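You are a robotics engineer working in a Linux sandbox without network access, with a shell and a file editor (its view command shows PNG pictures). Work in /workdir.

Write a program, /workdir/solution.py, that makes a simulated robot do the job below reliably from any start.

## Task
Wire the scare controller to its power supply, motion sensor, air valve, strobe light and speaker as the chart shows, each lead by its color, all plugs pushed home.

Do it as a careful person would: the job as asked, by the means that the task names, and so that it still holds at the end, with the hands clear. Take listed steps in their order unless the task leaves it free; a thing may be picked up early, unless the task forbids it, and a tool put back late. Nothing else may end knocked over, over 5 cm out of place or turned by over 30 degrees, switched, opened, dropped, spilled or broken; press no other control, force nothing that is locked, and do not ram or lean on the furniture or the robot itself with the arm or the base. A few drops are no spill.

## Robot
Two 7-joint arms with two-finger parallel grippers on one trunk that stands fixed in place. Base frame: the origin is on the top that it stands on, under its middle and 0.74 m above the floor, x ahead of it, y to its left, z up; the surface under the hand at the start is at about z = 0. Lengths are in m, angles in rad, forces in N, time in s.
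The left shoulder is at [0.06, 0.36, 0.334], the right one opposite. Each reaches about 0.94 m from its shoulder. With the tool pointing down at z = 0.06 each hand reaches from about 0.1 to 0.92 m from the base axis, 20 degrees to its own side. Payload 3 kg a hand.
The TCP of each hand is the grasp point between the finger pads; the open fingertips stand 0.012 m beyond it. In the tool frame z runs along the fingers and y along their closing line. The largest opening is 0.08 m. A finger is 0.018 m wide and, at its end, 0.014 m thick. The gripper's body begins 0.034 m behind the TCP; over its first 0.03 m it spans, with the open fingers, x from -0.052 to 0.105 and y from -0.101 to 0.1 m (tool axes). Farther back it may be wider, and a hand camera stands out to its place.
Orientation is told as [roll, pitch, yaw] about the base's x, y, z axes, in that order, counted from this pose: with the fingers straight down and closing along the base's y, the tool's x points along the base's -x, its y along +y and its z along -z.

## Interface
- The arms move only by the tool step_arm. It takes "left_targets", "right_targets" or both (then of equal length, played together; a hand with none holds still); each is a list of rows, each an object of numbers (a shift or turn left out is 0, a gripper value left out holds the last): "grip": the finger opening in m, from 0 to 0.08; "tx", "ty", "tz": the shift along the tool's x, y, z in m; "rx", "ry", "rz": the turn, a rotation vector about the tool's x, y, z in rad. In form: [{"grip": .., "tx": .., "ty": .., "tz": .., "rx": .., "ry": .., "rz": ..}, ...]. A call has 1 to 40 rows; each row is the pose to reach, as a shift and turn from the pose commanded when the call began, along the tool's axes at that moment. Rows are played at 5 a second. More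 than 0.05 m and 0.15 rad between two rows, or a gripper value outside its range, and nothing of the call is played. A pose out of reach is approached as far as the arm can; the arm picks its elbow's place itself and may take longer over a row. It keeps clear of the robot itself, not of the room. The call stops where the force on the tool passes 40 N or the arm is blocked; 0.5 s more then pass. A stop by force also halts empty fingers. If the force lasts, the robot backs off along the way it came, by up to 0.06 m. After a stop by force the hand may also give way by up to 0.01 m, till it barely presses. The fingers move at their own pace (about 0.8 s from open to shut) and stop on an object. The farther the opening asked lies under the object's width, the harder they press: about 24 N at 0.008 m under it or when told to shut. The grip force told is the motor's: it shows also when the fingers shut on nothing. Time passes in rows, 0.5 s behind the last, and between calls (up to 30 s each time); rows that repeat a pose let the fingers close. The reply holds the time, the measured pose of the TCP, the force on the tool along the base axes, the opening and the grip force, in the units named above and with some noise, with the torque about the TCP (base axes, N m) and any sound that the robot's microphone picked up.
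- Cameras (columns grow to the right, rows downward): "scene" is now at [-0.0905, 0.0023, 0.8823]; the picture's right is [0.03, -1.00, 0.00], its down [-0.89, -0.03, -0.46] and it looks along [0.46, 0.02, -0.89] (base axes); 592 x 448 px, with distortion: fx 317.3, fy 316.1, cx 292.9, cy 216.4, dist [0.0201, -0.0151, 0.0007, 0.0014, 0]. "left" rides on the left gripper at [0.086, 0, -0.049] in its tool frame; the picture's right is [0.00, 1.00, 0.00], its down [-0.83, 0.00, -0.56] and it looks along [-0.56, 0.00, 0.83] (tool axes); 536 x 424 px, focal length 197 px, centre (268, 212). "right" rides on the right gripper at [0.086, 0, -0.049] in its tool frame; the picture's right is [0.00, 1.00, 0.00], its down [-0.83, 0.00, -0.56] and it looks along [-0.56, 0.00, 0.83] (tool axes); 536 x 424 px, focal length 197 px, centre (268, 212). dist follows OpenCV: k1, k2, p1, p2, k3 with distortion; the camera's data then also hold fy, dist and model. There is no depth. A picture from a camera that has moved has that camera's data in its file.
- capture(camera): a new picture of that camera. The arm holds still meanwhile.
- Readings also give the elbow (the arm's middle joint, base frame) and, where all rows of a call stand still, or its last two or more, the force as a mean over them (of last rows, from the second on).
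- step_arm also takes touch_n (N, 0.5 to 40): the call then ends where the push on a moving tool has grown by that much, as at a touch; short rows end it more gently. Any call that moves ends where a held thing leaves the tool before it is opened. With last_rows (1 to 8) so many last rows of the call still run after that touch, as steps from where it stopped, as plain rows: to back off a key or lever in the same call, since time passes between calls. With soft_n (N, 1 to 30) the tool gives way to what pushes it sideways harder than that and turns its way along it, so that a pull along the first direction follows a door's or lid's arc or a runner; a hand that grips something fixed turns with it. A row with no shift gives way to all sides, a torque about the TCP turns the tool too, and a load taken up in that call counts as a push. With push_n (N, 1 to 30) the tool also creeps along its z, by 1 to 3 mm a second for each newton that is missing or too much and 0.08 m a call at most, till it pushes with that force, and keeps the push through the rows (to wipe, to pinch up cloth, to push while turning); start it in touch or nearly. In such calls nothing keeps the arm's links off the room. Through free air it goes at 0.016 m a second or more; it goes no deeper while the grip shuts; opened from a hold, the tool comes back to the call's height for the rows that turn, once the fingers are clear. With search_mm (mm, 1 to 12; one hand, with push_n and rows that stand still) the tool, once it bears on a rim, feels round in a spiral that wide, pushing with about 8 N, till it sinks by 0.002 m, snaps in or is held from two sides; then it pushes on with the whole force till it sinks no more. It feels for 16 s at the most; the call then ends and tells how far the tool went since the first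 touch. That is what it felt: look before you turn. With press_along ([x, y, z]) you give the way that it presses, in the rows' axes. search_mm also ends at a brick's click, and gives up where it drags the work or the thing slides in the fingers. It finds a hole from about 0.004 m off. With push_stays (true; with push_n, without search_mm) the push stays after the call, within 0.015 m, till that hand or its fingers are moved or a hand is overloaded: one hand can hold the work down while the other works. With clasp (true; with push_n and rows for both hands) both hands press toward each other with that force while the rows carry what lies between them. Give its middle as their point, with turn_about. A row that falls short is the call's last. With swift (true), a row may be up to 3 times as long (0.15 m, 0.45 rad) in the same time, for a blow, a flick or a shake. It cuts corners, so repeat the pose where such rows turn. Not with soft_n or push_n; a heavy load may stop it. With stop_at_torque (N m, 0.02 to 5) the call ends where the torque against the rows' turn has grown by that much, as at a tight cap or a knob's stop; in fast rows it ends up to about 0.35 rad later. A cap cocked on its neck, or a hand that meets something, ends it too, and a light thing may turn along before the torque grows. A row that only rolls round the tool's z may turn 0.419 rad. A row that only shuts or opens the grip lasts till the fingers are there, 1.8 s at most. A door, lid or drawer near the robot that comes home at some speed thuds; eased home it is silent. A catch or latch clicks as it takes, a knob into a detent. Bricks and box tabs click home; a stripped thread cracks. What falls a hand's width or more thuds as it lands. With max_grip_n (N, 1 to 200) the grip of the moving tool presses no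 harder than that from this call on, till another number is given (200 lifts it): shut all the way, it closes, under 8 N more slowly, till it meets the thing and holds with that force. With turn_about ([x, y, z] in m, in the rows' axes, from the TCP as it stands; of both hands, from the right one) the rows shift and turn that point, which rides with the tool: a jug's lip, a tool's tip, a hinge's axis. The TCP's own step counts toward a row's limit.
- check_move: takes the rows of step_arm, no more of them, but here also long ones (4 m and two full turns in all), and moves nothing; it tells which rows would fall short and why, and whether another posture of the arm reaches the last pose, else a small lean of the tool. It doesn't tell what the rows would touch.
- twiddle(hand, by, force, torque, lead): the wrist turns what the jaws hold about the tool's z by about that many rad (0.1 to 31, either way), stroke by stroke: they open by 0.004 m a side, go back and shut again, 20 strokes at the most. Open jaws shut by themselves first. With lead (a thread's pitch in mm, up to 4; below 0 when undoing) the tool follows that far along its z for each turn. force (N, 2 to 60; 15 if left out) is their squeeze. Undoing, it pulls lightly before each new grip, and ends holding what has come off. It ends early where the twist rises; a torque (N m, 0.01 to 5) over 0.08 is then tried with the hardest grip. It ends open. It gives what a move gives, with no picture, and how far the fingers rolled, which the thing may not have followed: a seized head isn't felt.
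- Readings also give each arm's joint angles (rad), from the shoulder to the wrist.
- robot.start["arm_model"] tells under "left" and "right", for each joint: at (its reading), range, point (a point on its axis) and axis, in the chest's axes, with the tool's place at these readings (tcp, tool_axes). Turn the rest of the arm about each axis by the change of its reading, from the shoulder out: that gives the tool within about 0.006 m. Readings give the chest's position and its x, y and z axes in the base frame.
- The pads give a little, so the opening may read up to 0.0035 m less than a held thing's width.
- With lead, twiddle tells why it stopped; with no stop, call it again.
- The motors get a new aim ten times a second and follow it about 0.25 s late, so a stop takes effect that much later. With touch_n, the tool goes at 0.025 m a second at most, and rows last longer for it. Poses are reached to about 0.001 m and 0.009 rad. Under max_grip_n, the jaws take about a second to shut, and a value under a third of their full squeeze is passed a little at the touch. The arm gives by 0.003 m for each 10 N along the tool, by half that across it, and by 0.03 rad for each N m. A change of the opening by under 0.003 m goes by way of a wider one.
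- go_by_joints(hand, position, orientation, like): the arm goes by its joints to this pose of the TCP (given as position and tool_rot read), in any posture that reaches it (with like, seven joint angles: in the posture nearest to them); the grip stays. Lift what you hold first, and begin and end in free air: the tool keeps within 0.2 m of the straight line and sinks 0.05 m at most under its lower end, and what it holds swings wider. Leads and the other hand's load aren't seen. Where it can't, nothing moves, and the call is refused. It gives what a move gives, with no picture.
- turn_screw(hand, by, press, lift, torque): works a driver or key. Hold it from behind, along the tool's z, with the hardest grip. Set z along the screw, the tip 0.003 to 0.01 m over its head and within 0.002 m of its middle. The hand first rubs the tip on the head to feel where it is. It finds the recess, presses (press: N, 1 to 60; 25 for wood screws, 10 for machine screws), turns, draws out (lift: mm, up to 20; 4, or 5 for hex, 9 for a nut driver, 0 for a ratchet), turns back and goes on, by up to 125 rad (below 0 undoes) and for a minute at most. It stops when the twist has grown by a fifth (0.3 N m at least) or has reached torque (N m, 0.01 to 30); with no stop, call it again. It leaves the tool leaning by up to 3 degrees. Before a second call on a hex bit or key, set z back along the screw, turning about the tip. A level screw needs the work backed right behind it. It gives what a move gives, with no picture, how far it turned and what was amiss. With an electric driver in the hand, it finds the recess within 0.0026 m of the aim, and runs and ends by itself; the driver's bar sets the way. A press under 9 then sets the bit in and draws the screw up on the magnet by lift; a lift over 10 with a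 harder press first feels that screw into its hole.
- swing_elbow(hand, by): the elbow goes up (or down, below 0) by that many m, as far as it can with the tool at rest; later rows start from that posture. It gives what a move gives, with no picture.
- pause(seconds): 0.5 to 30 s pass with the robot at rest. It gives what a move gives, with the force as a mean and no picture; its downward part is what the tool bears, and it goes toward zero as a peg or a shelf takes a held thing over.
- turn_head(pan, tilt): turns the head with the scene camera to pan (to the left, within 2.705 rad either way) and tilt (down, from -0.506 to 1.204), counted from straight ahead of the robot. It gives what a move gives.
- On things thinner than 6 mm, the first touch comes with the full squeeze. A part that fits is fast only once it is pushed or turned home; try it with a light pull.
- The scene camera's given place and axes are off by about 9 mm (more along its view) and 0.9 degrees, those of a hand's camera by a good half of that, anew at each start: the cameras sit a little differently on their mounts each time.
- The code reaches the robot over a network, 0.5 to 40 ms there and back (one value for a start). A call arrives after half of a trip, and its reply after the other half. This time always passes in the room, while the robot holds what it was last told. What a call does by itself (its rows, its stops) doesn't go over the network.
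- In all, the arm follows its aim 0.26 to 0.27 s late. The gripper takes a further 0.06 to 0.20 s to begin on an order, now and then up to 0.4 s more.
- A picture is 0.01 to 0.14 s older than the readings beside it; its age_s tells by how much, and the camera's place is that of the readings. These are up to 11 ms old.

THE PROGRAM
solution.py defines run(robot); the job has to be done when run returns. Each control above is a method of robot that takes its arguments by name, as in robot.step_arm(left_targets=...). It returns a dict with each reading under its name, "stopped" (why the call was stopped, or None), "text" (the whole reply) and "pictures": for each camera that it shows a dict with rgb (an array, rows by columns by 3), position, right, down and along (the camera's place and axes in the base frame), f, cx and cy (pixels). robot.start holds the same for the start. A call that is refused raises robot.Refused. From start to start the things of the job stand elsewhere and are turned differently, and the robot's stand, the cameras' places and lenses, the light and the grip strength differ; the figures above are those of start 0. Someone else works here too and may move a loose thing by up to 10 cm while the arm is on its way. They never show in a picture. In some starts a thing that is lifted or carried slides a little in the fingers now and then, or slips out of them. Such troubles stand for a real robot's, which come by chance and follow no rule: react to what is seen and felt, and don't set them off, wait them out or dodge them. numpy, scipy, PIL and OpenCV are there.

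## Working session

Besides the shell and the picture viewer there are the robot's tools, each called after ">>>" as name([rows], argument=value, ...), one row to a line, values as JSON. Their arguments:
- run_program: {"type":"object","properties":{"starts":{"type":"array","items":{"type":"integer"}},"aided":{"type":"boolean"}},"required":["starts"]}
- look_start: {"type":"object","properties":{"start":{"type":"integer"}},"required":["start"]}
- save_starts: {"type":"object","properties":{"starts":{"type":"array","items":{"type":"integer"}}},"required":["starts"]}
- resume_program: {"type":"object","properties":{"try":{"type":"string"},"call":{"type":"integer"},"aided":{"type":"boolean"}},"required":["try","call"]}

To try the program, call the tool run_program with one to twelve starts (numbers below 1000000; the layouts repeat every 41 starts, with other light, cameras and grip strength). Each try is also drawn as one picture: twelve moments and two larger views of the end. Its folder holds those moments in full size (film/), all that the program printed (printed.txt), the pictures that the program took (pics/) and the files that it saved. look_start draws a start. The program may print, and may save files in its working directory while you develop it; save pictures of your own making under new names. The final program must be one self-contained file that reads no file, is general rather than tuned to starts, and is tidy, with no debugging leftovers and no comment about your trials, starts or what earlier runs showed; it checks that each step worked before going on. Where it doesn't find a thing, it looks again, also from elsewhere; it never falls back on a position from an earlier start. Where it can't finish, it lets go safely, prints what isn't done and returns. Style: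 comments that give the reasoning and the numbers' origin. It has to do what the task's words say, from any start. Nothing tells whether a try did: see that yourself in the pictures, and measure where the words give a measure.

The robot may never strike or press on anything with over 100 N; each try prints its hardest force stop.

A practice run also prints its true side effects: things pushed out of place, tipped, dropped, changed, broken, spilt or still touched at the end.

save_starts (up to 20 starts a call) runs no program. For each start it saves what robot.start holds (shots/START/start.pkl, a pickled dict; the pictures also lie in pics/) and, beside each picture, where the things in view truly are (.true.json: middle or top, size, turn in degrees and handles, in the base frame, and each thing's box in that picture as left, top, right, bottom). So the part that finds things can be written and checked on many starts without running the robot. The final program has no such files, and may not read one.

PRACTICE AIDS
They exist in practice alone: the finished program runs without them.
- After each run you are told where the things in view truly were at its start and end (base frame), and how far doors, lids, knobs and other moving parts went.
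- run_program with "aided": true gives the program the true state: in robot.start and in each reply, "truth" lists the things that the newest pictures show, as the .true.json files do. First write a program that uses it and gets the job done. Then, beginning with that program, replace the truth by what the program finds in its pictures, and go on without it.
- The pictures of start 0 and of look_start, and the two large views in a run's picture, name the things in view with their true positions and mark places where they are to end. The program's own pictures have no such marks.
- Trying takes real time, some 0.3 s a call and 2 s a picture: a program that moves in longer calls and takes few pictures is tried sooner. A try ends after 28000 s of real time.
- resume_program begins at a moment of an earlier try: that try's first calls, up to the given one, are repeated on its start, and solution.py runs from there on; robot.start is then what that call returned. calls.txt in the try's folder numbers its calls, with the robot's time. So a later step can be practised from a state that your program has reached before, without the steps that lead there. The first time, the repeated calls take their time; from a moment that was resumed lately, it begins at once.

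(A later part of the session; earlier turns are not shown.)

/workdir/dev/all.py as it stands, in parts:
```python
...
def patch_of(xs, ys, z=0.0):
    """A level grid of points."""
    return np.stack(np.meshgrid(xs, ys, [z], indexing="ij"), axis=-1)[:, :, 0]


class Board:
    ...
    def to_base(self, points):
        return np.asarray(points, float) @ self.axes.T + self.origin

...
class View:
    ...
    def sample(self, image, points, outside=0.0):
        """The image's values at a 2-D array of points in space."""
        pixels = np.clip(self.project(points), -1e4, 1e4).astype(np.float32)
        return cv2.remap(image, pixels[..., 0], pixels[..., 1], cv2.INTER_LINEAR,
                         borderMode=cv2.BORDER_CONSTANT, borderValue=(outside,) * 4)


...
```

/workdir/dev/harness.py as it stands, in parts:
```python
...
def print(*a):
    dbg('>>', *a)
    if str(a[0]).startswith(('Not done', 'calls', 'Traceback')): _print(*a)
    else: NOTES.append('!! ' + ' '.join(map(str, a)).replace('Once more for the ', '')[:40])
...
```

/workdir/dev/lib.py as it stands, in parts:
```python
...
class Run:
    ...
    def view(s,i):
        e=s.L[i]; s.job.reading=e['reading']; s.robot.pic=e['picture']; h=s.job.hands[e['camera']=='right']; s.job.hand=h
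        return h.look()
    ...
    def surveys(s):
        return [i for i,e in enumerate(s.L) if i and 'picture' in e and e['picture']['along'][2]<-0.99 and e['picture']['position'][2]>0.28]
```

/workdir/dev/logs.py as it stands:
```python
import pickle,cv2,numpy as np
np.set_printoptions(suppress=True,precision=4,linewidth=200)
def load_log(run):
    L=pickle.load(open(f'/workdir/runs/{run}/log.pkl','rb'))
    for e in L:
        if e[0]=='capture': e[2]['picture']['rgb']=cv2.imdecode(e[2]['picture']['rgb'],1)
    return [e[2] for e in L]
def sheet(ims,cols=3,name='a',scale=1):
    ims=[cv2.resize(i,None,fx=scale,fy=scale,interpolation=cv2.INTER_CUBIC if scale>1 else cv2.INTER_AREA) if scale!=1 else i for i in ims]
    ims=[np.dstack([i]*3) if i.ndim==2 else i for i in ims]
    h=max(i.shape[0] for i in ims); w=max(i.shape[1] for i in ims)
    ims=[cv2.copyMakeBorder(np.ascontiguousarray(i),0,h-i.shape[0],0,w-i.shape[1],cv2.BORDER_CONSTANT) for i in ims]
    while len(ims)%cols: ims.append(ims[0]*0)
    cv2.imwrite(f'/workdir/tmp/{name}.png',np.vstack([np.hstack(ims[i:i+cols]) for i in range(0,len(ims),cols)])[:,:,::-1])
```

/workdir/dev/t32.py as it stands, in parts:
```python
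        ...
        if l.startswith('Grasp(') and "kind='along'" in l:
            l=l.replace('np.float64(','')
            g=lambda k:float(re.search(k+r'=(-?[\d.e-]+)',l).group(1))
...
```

```bash
cd /workdir/dev; cat > t33.py <<'E'
from lib import *
# usage: RUN:n,n ... ; top-down map of chosen surveys
ims=[]
for arg in sys.argv[1:]:
    name,ns=arg.split(':'); r=Run(name); S=r.surveys(); P=list(zip(S[::2],S[1::2])); print(name,len(P),P)
    for n in eval('['+ns+']'):
        a,b=P[n]
        vs=[r.view(a),r.view(b)]
        g=patch_of(np.arange(-0.33,0.03,0.001),np.arange(-0.50,0.42,0.001),0.006)
        pts=r.board.to_base(g)
        sl=np.array([np.linalg.norm(pts-v.position,axis=2) for v in vs]).argmin(0)
        im=np.where(sl[...,None]==0,vs[0].sample(vs[0].rgb,pts),vs[1].sample(vs[1].rgb,pts))
        im=np.ascontiguousarray(im[::-1,::-1]); cv2.putText(im,f'{name} {n} pic{a}',(5,350),0,0.6,(255,255,255),2)
        ims.append(im)
sheet(ims,2)
E
python3 t33.py 018_start11:2,-1 018_start10:-1 018_start8:9 018_start6:-3 018_start4:-3
```

```text
018_start11 26 [(12, 13), (16, 17), (21, 22), (26, 27), (31, 32), (36, 37), (41, 42), (46, 47), (52, 53), (56, 57), (62, 63), (68, 69), (72, 73), (78, 79), (84, 85), (89, 90), (95, 96), (101, 102), (107, 108), (110, 111), (113, 114), (116, 117), (119, 120), (122, 123), (125, 126), (127, 128)]
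018_start10 24 [(15, 16), (19, 20), (24, 25), (29, 30), (35, 36), (40, 41), (45, 46), (51, 52), (57, 58), (62, 63), (67, 68), (73, 74), (79, 80), (85, 86), (89, 90), (95, 96), (101, 102), (103, 104), (108, 109), (114, 115), (116, 117), (118, 119), (120, 121), (122, 123)]
018_start8 25 [(12, 13), (17, 18), (22, 23), (27, 28), (31, 32), (37, 38), (42, 43), (48, 49), (54, 55), (60, 61), (65, 66), (71, 72), (77, 78), (83, 84), (89, 90), (95, 96), (101, 102), (106, 107), (112, 113), (118, 119), (124, 125), (129, 130), (134, 135), (140, 141), (142, 143)]
018_start6 21 [(15, 16), (19, 20), (24, 25), (28, 29), (34, 35), (38, 39), (44, 45), (50, 51), (55, 56), (61, 62), (64, 65), (70, 71), (76, 77), (82, 83), (86, 87), (92, 93), (98, 99), (100, 101), (105, 106), (111, 112), (113, 114)]
018_start4 22 [(12, 13), (16, 17), (21, 22), (26, 27), (31, 32), (36, 37), (41, 42), (46, 47), (52, 53), (57, 58), (62, 63), (68, 69), (74, 75), (80, 81), (86, 87), (91, 92), (97, 98), (103, 104), (109, 110), (114, 115), (120, 121), (122, 123)]
```

View /workdir/tmp/a.png

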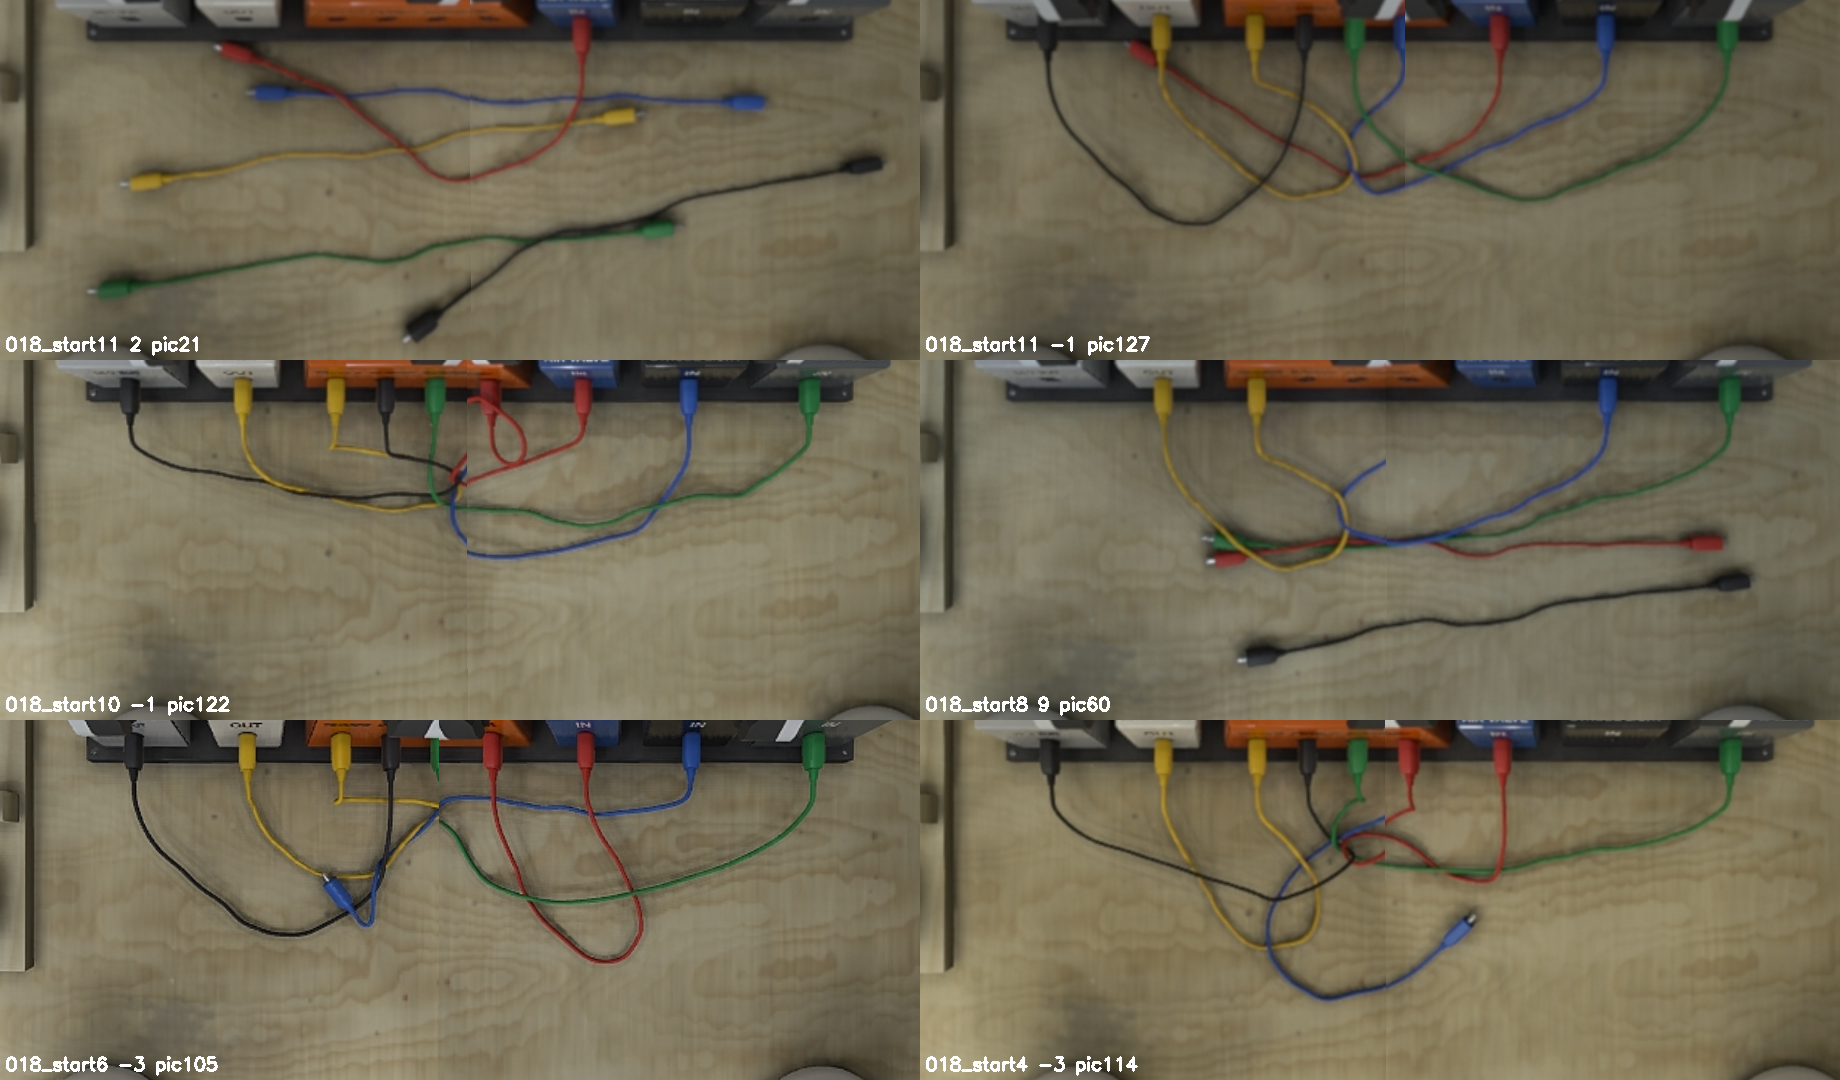

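```bash
cd /workdir/runs; S='s/<<run_path>.Hand object at 0x[0-9a-f]*>//; s/np.float64//g'; echo 1; grep -B6 "stopped in row 6 (left hand)" 018_start1/log.txt | tail -8 | sed -e "$S" | cut -c1-300; echo 11; grep -B7 ">> .*stopped in row 1" 018_start11/log.txt | sed -e "$S"| cut -c1-300; echo 8;  grep -B4 ">> .*stopped in row 2" 018_start8/log.txt | sed -e "$S"| cut -c1-300; echo rise; for r in 9 57; do grep -B4 -A2 "cannot rise" 018_start$r/log.txt | sed -e "$S"| cut -c1-300; done; echo limit; grep -H "passed its limit" 018_start6/log.txt | cut -c1-200
```

```text
1
    #297 l t=548.9 [0.1896, -0.1313, 0.0539] [0.005, -0.093, 0.162] F [0.5, -0.3, 0.2] w 0.04    
    #298 picture 74 left
aim 2 [ 0.196  -0.1294  0.0057] [-80.7287  -2.4402] m0.84 c0.00 ERR [ 0.6  0.9 -1.3] tilt 90/92 yaw -174.0
    #299 l t=549.9 [0.1929, -0.1296, 0.0388] [-0.002, -0.091, 0.162] F [0.0, 0.6, 0.2] w 0.04    
    #300 l t=552.5 [0.1915, -0.1308, 0.0227] [-0.002, -0.091, 0.162] F [0.0, 0.0, 0.9] w 0.04 {'touch_n': 3.0} stopped in row 10 (left hand): the force on the tool changed by as much as was asked; the commanded pose now l  
    #301 l t=553.5 [0.1914, -0.1308, 0.0232] [-0.002, -0.091, 0.162] F [0.0, 0.4, 2.1] w 0.0288    
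    #302 l t=557.6 [0.1651, -0.1311, 0.0768] [-0.002, -0.091, 0.162] F [0.5, -0.4, 0.3] w 0.0 {'touch_n': 4.0} stopped in row 6 (left hand): the held thing left the tool; the commanded pose is now the measured one  
>> Once more for the black lead: stopped in row 6 (left hand): the held thing left the tool; the commanded pose is now the measured one
11
    #347 r t=665.6 [0.1078, 0.1277, 0.1059] [-0.002, -0.257, 1.77] F [-0.6, -0.4, -0.7] w 0.0277    
    #348 picture 87 right
aim 1 [0.1061 0.1295 0.0076] [102.7778   0.6132] m0.92 c0.00 ERR [-0.3  1.   0.6] tilt 90/89 yaw 12.0
    #349 r t=667.1 [0.1073, 0.1281, 0.0479] [-0.001, -0.262, 1.794] F [0.7, -0.2, 0.2] w 0.0277    
    #350 picture 88 right
aim 2 [0.1061 0.1307 0.005 ] [102.9718  10.0032] m0.89 c0.00 ERR [ 0.5  0.7 -2.2] tilt 90/80 yaw 12.0
    #351 r t=668.0 [0.1073, 0.128, 0.0479] [-0.001, -0.26, 1.794] F [0.3, -0.2, 0.4] w 0.0277  stopped in row 1 (right hand): the arm was blocked (arm near the robot's body); the commanded pose is now the   
>> Once more for the black lead: stopped in row 1 (right hand): the arm was blocked (arm near the robot's body); the commanded pose is now the measured one
8
    #87 r t=139.8 [0.4117, 0.1524, 0.0389] [0.002, -0.394, -0.007] F [-0.5, 0.5, 0.4] w 0.0399    
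    #88 r t=142.4 [0.4128, 0.1548, 0.0212] [0.0, -0.403, 0.001] F [0.1, -0.1, -0.2] w 0.0399 {'touch_n': 3.0}   
    #89 r t=143.5 [0.4116, 0.1575, 0.0252] [0.007, -0.401, 0.003] F [-3.6, 1.7, 7.4] w 0.0121    
    #90 r t=145.0 [0.4145, 0.1553, 0.0409] [0.002, -0.403, 0.0] F [-1.1, 1.0, 0.9] w 0.0 {'touch_n': 4.0} stopped in row 2 (right hand): the held thing left the tool; the commanded pose is now the measured one  
>> Once more for the blue lead: stopped in row 2 (right hand): the held thing left the tool; the commanded pose is now the measured one
rise
    #91 r t=156.4 [0.1984, 0.0178, 0.0226] [0.0, -0.253, -0.51] F [-0.3, 1.0, 1.2] w 0.029 {'touch_n': 4.0} stopped in row 8 (right hand): the force on the tool changed by as much as was asked; the commanded pose now l  
    #92 r t=157.3 [0.1984, 0.0178, 0.0226] [0.0, -0.253, -0.51] F [0.1, -0.1, 0.7] w 0.0399    
    #93 r t=158.9 [0.1987, 0.0184, 0.1329] [0.003, -0.249, -0.508] F [-0.4, -0.4, 0.9] w 0.0399   right hand out of reach, approached as far as the arm can: row 4 (row 4: joint 1, 7 at its end (1 is at the shoulder); short by 0.016 m and 0.0 rad) 
    #94 r t=159.6 [0.1989, 0.0185, 0.1338] [0.002, -0.251, -0.51] F [-0.5, 0.5, 0.3] w 0.0399   right hand out of reach, approached as far as the arm can: row 1 (row 1: joint 1, 7 at its end (1 is at the shoulder); short by 0.019 m and 0.0 rad) 
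== cannot rise
    #95 r t=162.3 [0.4214, 0.1249, 0.2828] [0.005, 0.595, 0.007] F [-0.9, -0.3, 0.4] w 0.0399    
    #96 r t=165.0 [0.4212, 0.1246, 0.2202] [-0.004, 0.595, -0.005] F [0.5, 0.0, 0.1] w 0.0399    J [0.618, 0.545, 0.222, 1.6, 0.318, 1.435, 0.724]
    #374 r t=711.2 [0.185, -0.0715, 0.1517] [-0.002, -0.359, 1.377] F [-0.2, 0.5, -0.1] w 0.0802    
>> Once more for the green lead: the arm can't make that move
    #376 r t=712.1 [0.1856, -0.0699, 0.1575] [0.005, -0.36, 1.372] F [-0.2, 0.3, 0.7] w 0.0802   right hand out of reach, approached as far as the arm can: row 1 (row 1: joint 4 at its end (1 is at the shoulder); short by 0.014 m and 0.0 rad) 
    #377 r t=712.8 [0.1861, -0.0685, 0.1615] [0.007, -0.349, 1.372] F [-0.6, 1.0, 0.8] w 0.0802   right hand out of reach, approached as far as the arm can: row 1 (row 1: joint 4 at its end (1 is at the shoulder); short by 0.015 m and 0.0 rad) 
== cannot rise
    #378 r t=716.2 [0.4241, 0.0741, 0.3119] [0.0, 0.59, -0.002] F [-0.2, -0.3, -0.2] w 0.0802    
    #379 r t=720.2 [0.4213, 0.0751, 0.2201] [0.002, 0.593, 0.003] F [0.3, -0.3, 0.8] w 0.0802    J [0.557, 0.438, 0.218, 1.763, 0.316, 1.401, 0.648]
limit
018_start6/log.txt:    #235 l t=415.0 [0.3408, -0.3736, 0.0141] [-0.003, -0.253, -0.531] F [-0.2, 1.0, 0.8] w 0.0132  stopped in row 1 (left hand): the force on the tool passed its limit at 40 N (the 
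```

```bash
cd /workdir/runs; S='s/<<run_path>.Hand object at 0x[0-9a-f]*>//; s/np.float64//g'; grep -E "^option|^==|^>>" 018_start6/log.txt | sed -n 12,32p | cut -c1-200; echo; grep -E "^option green|^== step.*green|^>>.*green|touch_n.: 3" 018_start8/log.txt | sed -n 8,32p | cut -c1-180; for r in 6 10 57; do grep -B3 "can't make" 018_start$r/log.txt | sed -e "$S"| cut -c1-250; done
```

```text
option blue 5 [0.414  0.1851 0.007 ] 39 m0.83 c0.00 pinned None False None
option blue 8 [ 0.4005 -0.2     0.007 ] -113 m0.83 c0.00 pinned None False (1.53, 'along', 'left', array([ 0.3146, -0.2479,  0.0215, -0.4033,  0.09  ,  0.    ]))
== step 224.4 blue 8 along l move 1.53
option blue 5 [0.412  0.1958 0.0059] 51 m0.88 c0.00 pinned None False None
option blue 8 [ 0.3277 -0.2325  0.007 ] -116 m0.83 c0.00 pinned None False (0.56, 'across', 'left', None)
option blue 5 [0.412  0.1958 0.0059] 51 m0.88 c0.00 pinned None False None
option blue 8 [ 0.3276 -0.2325  0.007 ] -116 m0.87 c0.00 pinned None False (0.55, 'across', 'left', None)
== step 259.5 blue 8 across l in 0.55
option blue 5 [0.4047 0.19   0.007 ] 61 m0.84 c0.00 pinned None False None
option red 6 [0.3108 0.0709 0.007 ] 99 m0.85 c0.00 pinned None False (2.24, 'across', 'right', None)
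option red 7 [ 0.38   -0.3983  0.0068] -82 m0.87 c0.00 pinned None False (2.31, 'along', 'left', array([ 0.3179, -0.3533,  0.0214, -0.6462,  0.25  ,  0.    ]))
option red 6 [0.3107 0.0722 0.007 ] 98 m0.90 c0.00 pinned None False (2.11, 'across', 'right', None)
option red 7 [ 0.38   -0.3983  0.0068] -82 m0.87 c0.00 pinned None False (2.41, 'along', 'left', array([ 0.3179, -0.3533,  0.0214, -0.6462,  0.25  ,  0.    ]))
== step 308.6 red 6 across r in 2.11
option red 7 [ 0.3804 -0.3984  0.0068] -71 m0.89 c0.00 pinned None False (2.03, 'along', 'left', array([ 0.3315, -0.3535,  0.021 , -0.4453,  0.33  ,  0.    ]))
option red 7 [ 0.3808 -0.3986  0.007 ] -70 m0.91 c0.00 pinned None False (1.91, 'along', 'left', array([ 0.3315, -0.3535,  0.0212, -0.442 ,  0.33  ,  0.    ]))
== step 357.4 red 7 along l move 1.91
option red 7 [ 0.3418 -0.3757  0.007 ] -32 m0.90 c0.00 pinned None False (0.31, 'across', 'left', None)
option red 7 [ 0.3422 -0.3755  0.007 ] -31 m0.91 c0.00 pinned None False (0.1, 'across', 'left', None)
== step 399.1 red 7 across l in 0.1
>> Once more for the red lead: another lead hangs over the plug

    #195 l t=342.2 [0.328, -0.1625, 0.0172] [0.0, -0.262, -1.267] F [0.4, 0.4, 1.3] w 0.0246 {'touch_n': 3.0}   
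option green 4 [0.3002 0.3004 0.007 ] 92 m0.86 c0.00 pinned None False (0.85, 'across', 'right', None)
option green 9 [ 0.2719 -0.2296  0.007 ] -69 m0.87 c0.00 pinned None False (0.66, 'across', 'left', None)
option green 4 [0.3002 0.3004 0.007 ] 92 m0.86 c0.00 pinned None False (0.85, 'across', 'right', None)
option green 9 [ 0.2721 -0.2301  0.007 ] -69 m0.89 c0.00 pinned None False (0.59, 'across', 'left', None)
== step 383.0 green 9 across l in 0.59
    #220 l t=393.2 [0.2691, -0.225, 0.0199] [0.002, -0.258, -1.204] F [0.0, 0.1, -0.2] w 0.0279 {'touch_n': 3.0}   
option green 4 [0.2922 0.1588 0.007 ] 40 m0.72 c0.42 pinned 0.04300000000000006 True (5.13, 'cable', 'right', array([ 0.2189, -0.0138,  0.012 ,  1.1694,  0.    ,  0.    ]))
option green 4 [0.2954 0.158  0.007 ] 46 m0.84 c0.29 pinned 0.039000000000000055 True (5.03, 'cable', 'right', array([ 0.218 , -0.0114,  0.012 ,  1.1419,  0.    ,  0.    ]))
== step 437.2 green 4 cable r move 5.03
    #247 r t=448.1 [0.2939, 0.1107, 0.0162] [0.002, -0.004, 1.492] F [0.2, -0.6, 1.3] w 0.0147 {'touch_n': 3.0} stopped in row 7 (right hand): the force on the tool changed by as m
>> Once more for the green lead: a finger landed on something
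option green 4 [0.3001 0.1533 0.007 ] 83 m0.72 c0.27 pinned 0.005000000000000025 True (5.2, 'cable', 'left', array([ 0.2261, -0.1557,  0.012 , -1.8058,  0.    ,  0.    ]))
option green 4 [0.2957 0.1593 0.0069] 44 m0.81 c0.33 pinned 0.040000000000000056 True (5.58, 'cable', 'left', array([ 0.2192, -0.1474,  0.012 , -1.815 ,  0.    ,  0.    ]))
option green 4 [0.2957 0.1593 0.0069] 44 m0.81 c0.33 pinned 0.040000000000000056 True (5.48, 'cable', 'left', array([ 0.2045, -0.069 ,  0.012 , -1.9508,  0.    ,  0.    ]))
== step 469.2 green 4 cable l move 5.48
    #266 l t=480.5 [0.2906, 0.0637, 0.0164] [0.0, -0.002, -1.592] F [0.4, 0.0, 1.8] w 0.0145 {'touch_n': 3.0} stopped in row 9 (left hand): the force on the tool changed by as much
>> Once more for the green lead: a finger landed on something
option green 4 [0.3003 0.1535 0.007 ] 81 m0.69 c0.37 pinned 0.004000000000000024 True (5.43, 'cable', 'left', array([ 0.331 , -0.2556,  0.012 , -1.4959,  0.    ,  0.    ]))
option green 4 [0.3006 0.1548 0.0071] 83 m0.78 c0.29 pinned 0.007000000000000027 True (5.55, 'cable', 'left', array([ 0.2239, -0.1352,  0.012 , -1.8293,  0.    ,  0.    ]))
option green 4 [0.3006 0.1548 0.0071] 83 m0.78 c0.29 pinned 0.007000000000000027 True (5.55, 'cable', 'left', array([ 0.2167, -0.1307,  0.012 , -1.8565,  0.    ,  0.    ]))
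== step 497.8 green 4 cable l move 5.55
    #283 l t=508.0 [0.2945, -0.0021, 0.0185] [-0.004, -0.003, -1.452] F [0.3, -0.4, 1.8] w 0.0146 {'touch_n': 3.0} stopped in row 6 (left hand): the force on the tool changed by as
>> Once more for the green lead: a finger landed on something
option green 4 [0.3004 0.1529 0.007 ] 81 m0.70 c0.37 pinned 0.005000000000000025 True (6.23, 'cable', 'left', array([ 0.3311, -0.2559,  0.012 , -1.4958,  0.    ,  0.    ]))
    #250 l t=451.3 [0.42, 0.0596, 0.2996] [0.003, -0.002, 0.002] F [-0.3, -0.6, 0.1] w 0.0799    J [0.668, -0.195, 0.028, 2.379, 0.002, 0.96, 0.695]
    #251 l t=456.1 [0.3346, -0.2022, 0.2025] [0.004, -0.003, -2.604] F [0.2, -0.3, -0.2] w 0.0799    
    #252 l t=458.8 [0.2906, -0.3388, 0.1502] [0.002, -0.005, 2.323] F [-0.4, -0.1, 0.7] w 0.0799    
>> Once more for the red lead: the arm can't make that move
== step 719.3 red 6 along r move 2.5
Grasp(hand=, kind='along', turn=0.7853981633974483, lean=0.33, opening=0.04, low=0.0015, aside=0.0, cost=0.8660000000000001) 3.2076441983890014 0.0
    #370 r t=725.0 [0.2242, 0.358, 0.143] [-0.003, 0.297, 1.009] F [0.4, 0.5, -0.2] w 0.0796   right hand out of reach, approached as far as the arm can: row 9 (row 9: the arm would meet the other arm; short by 0.001 m and 0.07 rad) 
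>> Once more for the red lead: the arm can't make that move
    #372 l t=705.8 [0.4997, 0.33, 0.5492] [0.0, 0.0, 0.002] F [0.2, -0.5, -0.1] w 0.0798    J [0.07, -0.34, -0.002, 1.873, -0.002, 1.609, 0.07]
    #373 r t=707.5 [0.4194, -0.0601, 0.2994] [-0.004, -0.002, -0.002] F [0.0, -0.5, 0.1] w 0.0802    J [0.67, -0.197, 0.026, 2.381, 0.002, 0.958, 0.696]
    #374 r t=711.2 [0.185, -0.0715, 0.1517] [-0.002, -0.359, 1.377] F [-0.2, 0.5, -0.1] w 0.0802    
>> Once more for the green lead: the arm can't make that move
```

```bash
cd /workdir/runs; grep -B3 "Looking again" 018_start10/log.txt | cut -c1-200; grep -E "^== step|^>>|^pushed|^searched" 018_start10/log.txt | tail -16 | cut -c1-150; cd ../dev; python3 t33.py 018_start10:13,14,15,16,17,18,19,20 >/dev/null; ls ../runs/018_start10/film
```

```text
    #503 l t=962.3 [0.4293, -0.0761, 0.1152] [0.003, -0.262, 0.002] F [0.2, 0.0, -0.6] w 0.0284    
    #504 l t=963.6 [0.4269, 0.0092, 0.0694] [-0.004, -0.256, 0.004] F [-0.2, -0.5, 0.4] w 0.0284    
    #505 l t=965.6 [0.4288, 0.0066, 0.0596] [0.002, -0.258, 0.0] F [-1.6, -1.0, 2.5] w 0.0284 {'touch_n': 4.0} stopped in row 7 (left hand): the force on the tool changed by as much as was asked; the 
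>> Looking again: a finger landed on something
--
    #511 picture 117 left
    #512 l t=976.4 [0.428, 0.0068, 0.066] [0.002, -0.253, -0.002] F [-0.3, 0.4, 0.0] w 0.0245    
    #513 l t=978.0 [0.4264, 0.0058, 0.0592] [0.003, -0.262, -0.004] F [-0.8, 0.1, 1.5] w 0.0245 {'touch_n': 4.0} stopped in row 5 (left hand): the force on the tool changed by as much as was asked; th
>> Looking again: a finger landed on something
--
    #519 picture 119 left
    #520 l t=988.3 [0.4252, 0.0102, 0.0687] [-0.002, -0.258, 0.007] F [0.3, -0.2, 0.3] w 0.0224    
    #521 l t=990.0 [0.4295, 0.0066, 0.0596] [0.0, -0.259, 0.002] F [-0.9, 0.7, 0.9] w 0.018 {'touch_n': 4.0} stopped in row 6 (left hand): the force on the tool changed by as much as was asked; the co
>> Looking again: a finger landed on something
searched [ 3.7853 -0.0709 -0.7989] True
== step 719.3 red 6 along r move 2.5
>> Once more for the red lead: the arm can't make that move
== step 741.2 red 6 cable r move 2.68
== step 776.6 red 6 across r in 0.51
pushed [9.5394 0.4027 0.4528] False
searched [-0.1606  0.7027  0.0528] True
== step 857.2 red 7 along l move 2.7
== step 889.9 red 7 across l in 0.83
pushed [10.1193  0.0925 -0.5597] False
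searched [ 0.5193  0.5925 -0.1597] True
>> Looking again: a finger landed on something
>> Looking again: a finger landed on something
>> Looking again: a finger landed on something
>> Not done: the red plug for socket 7 from the left has not been pressed home.
>> calls 574 checks 18 real s 1211 clock 1078.9 elbow -0.3854
00_0s.png
01_38s.png
02_83s.png
03_111s.png
04_170s.png
05_242s.png
06_334s.png
07_485s.png
08_676s.png
09_807s.png
10_947s.png
11_1079s.png
```

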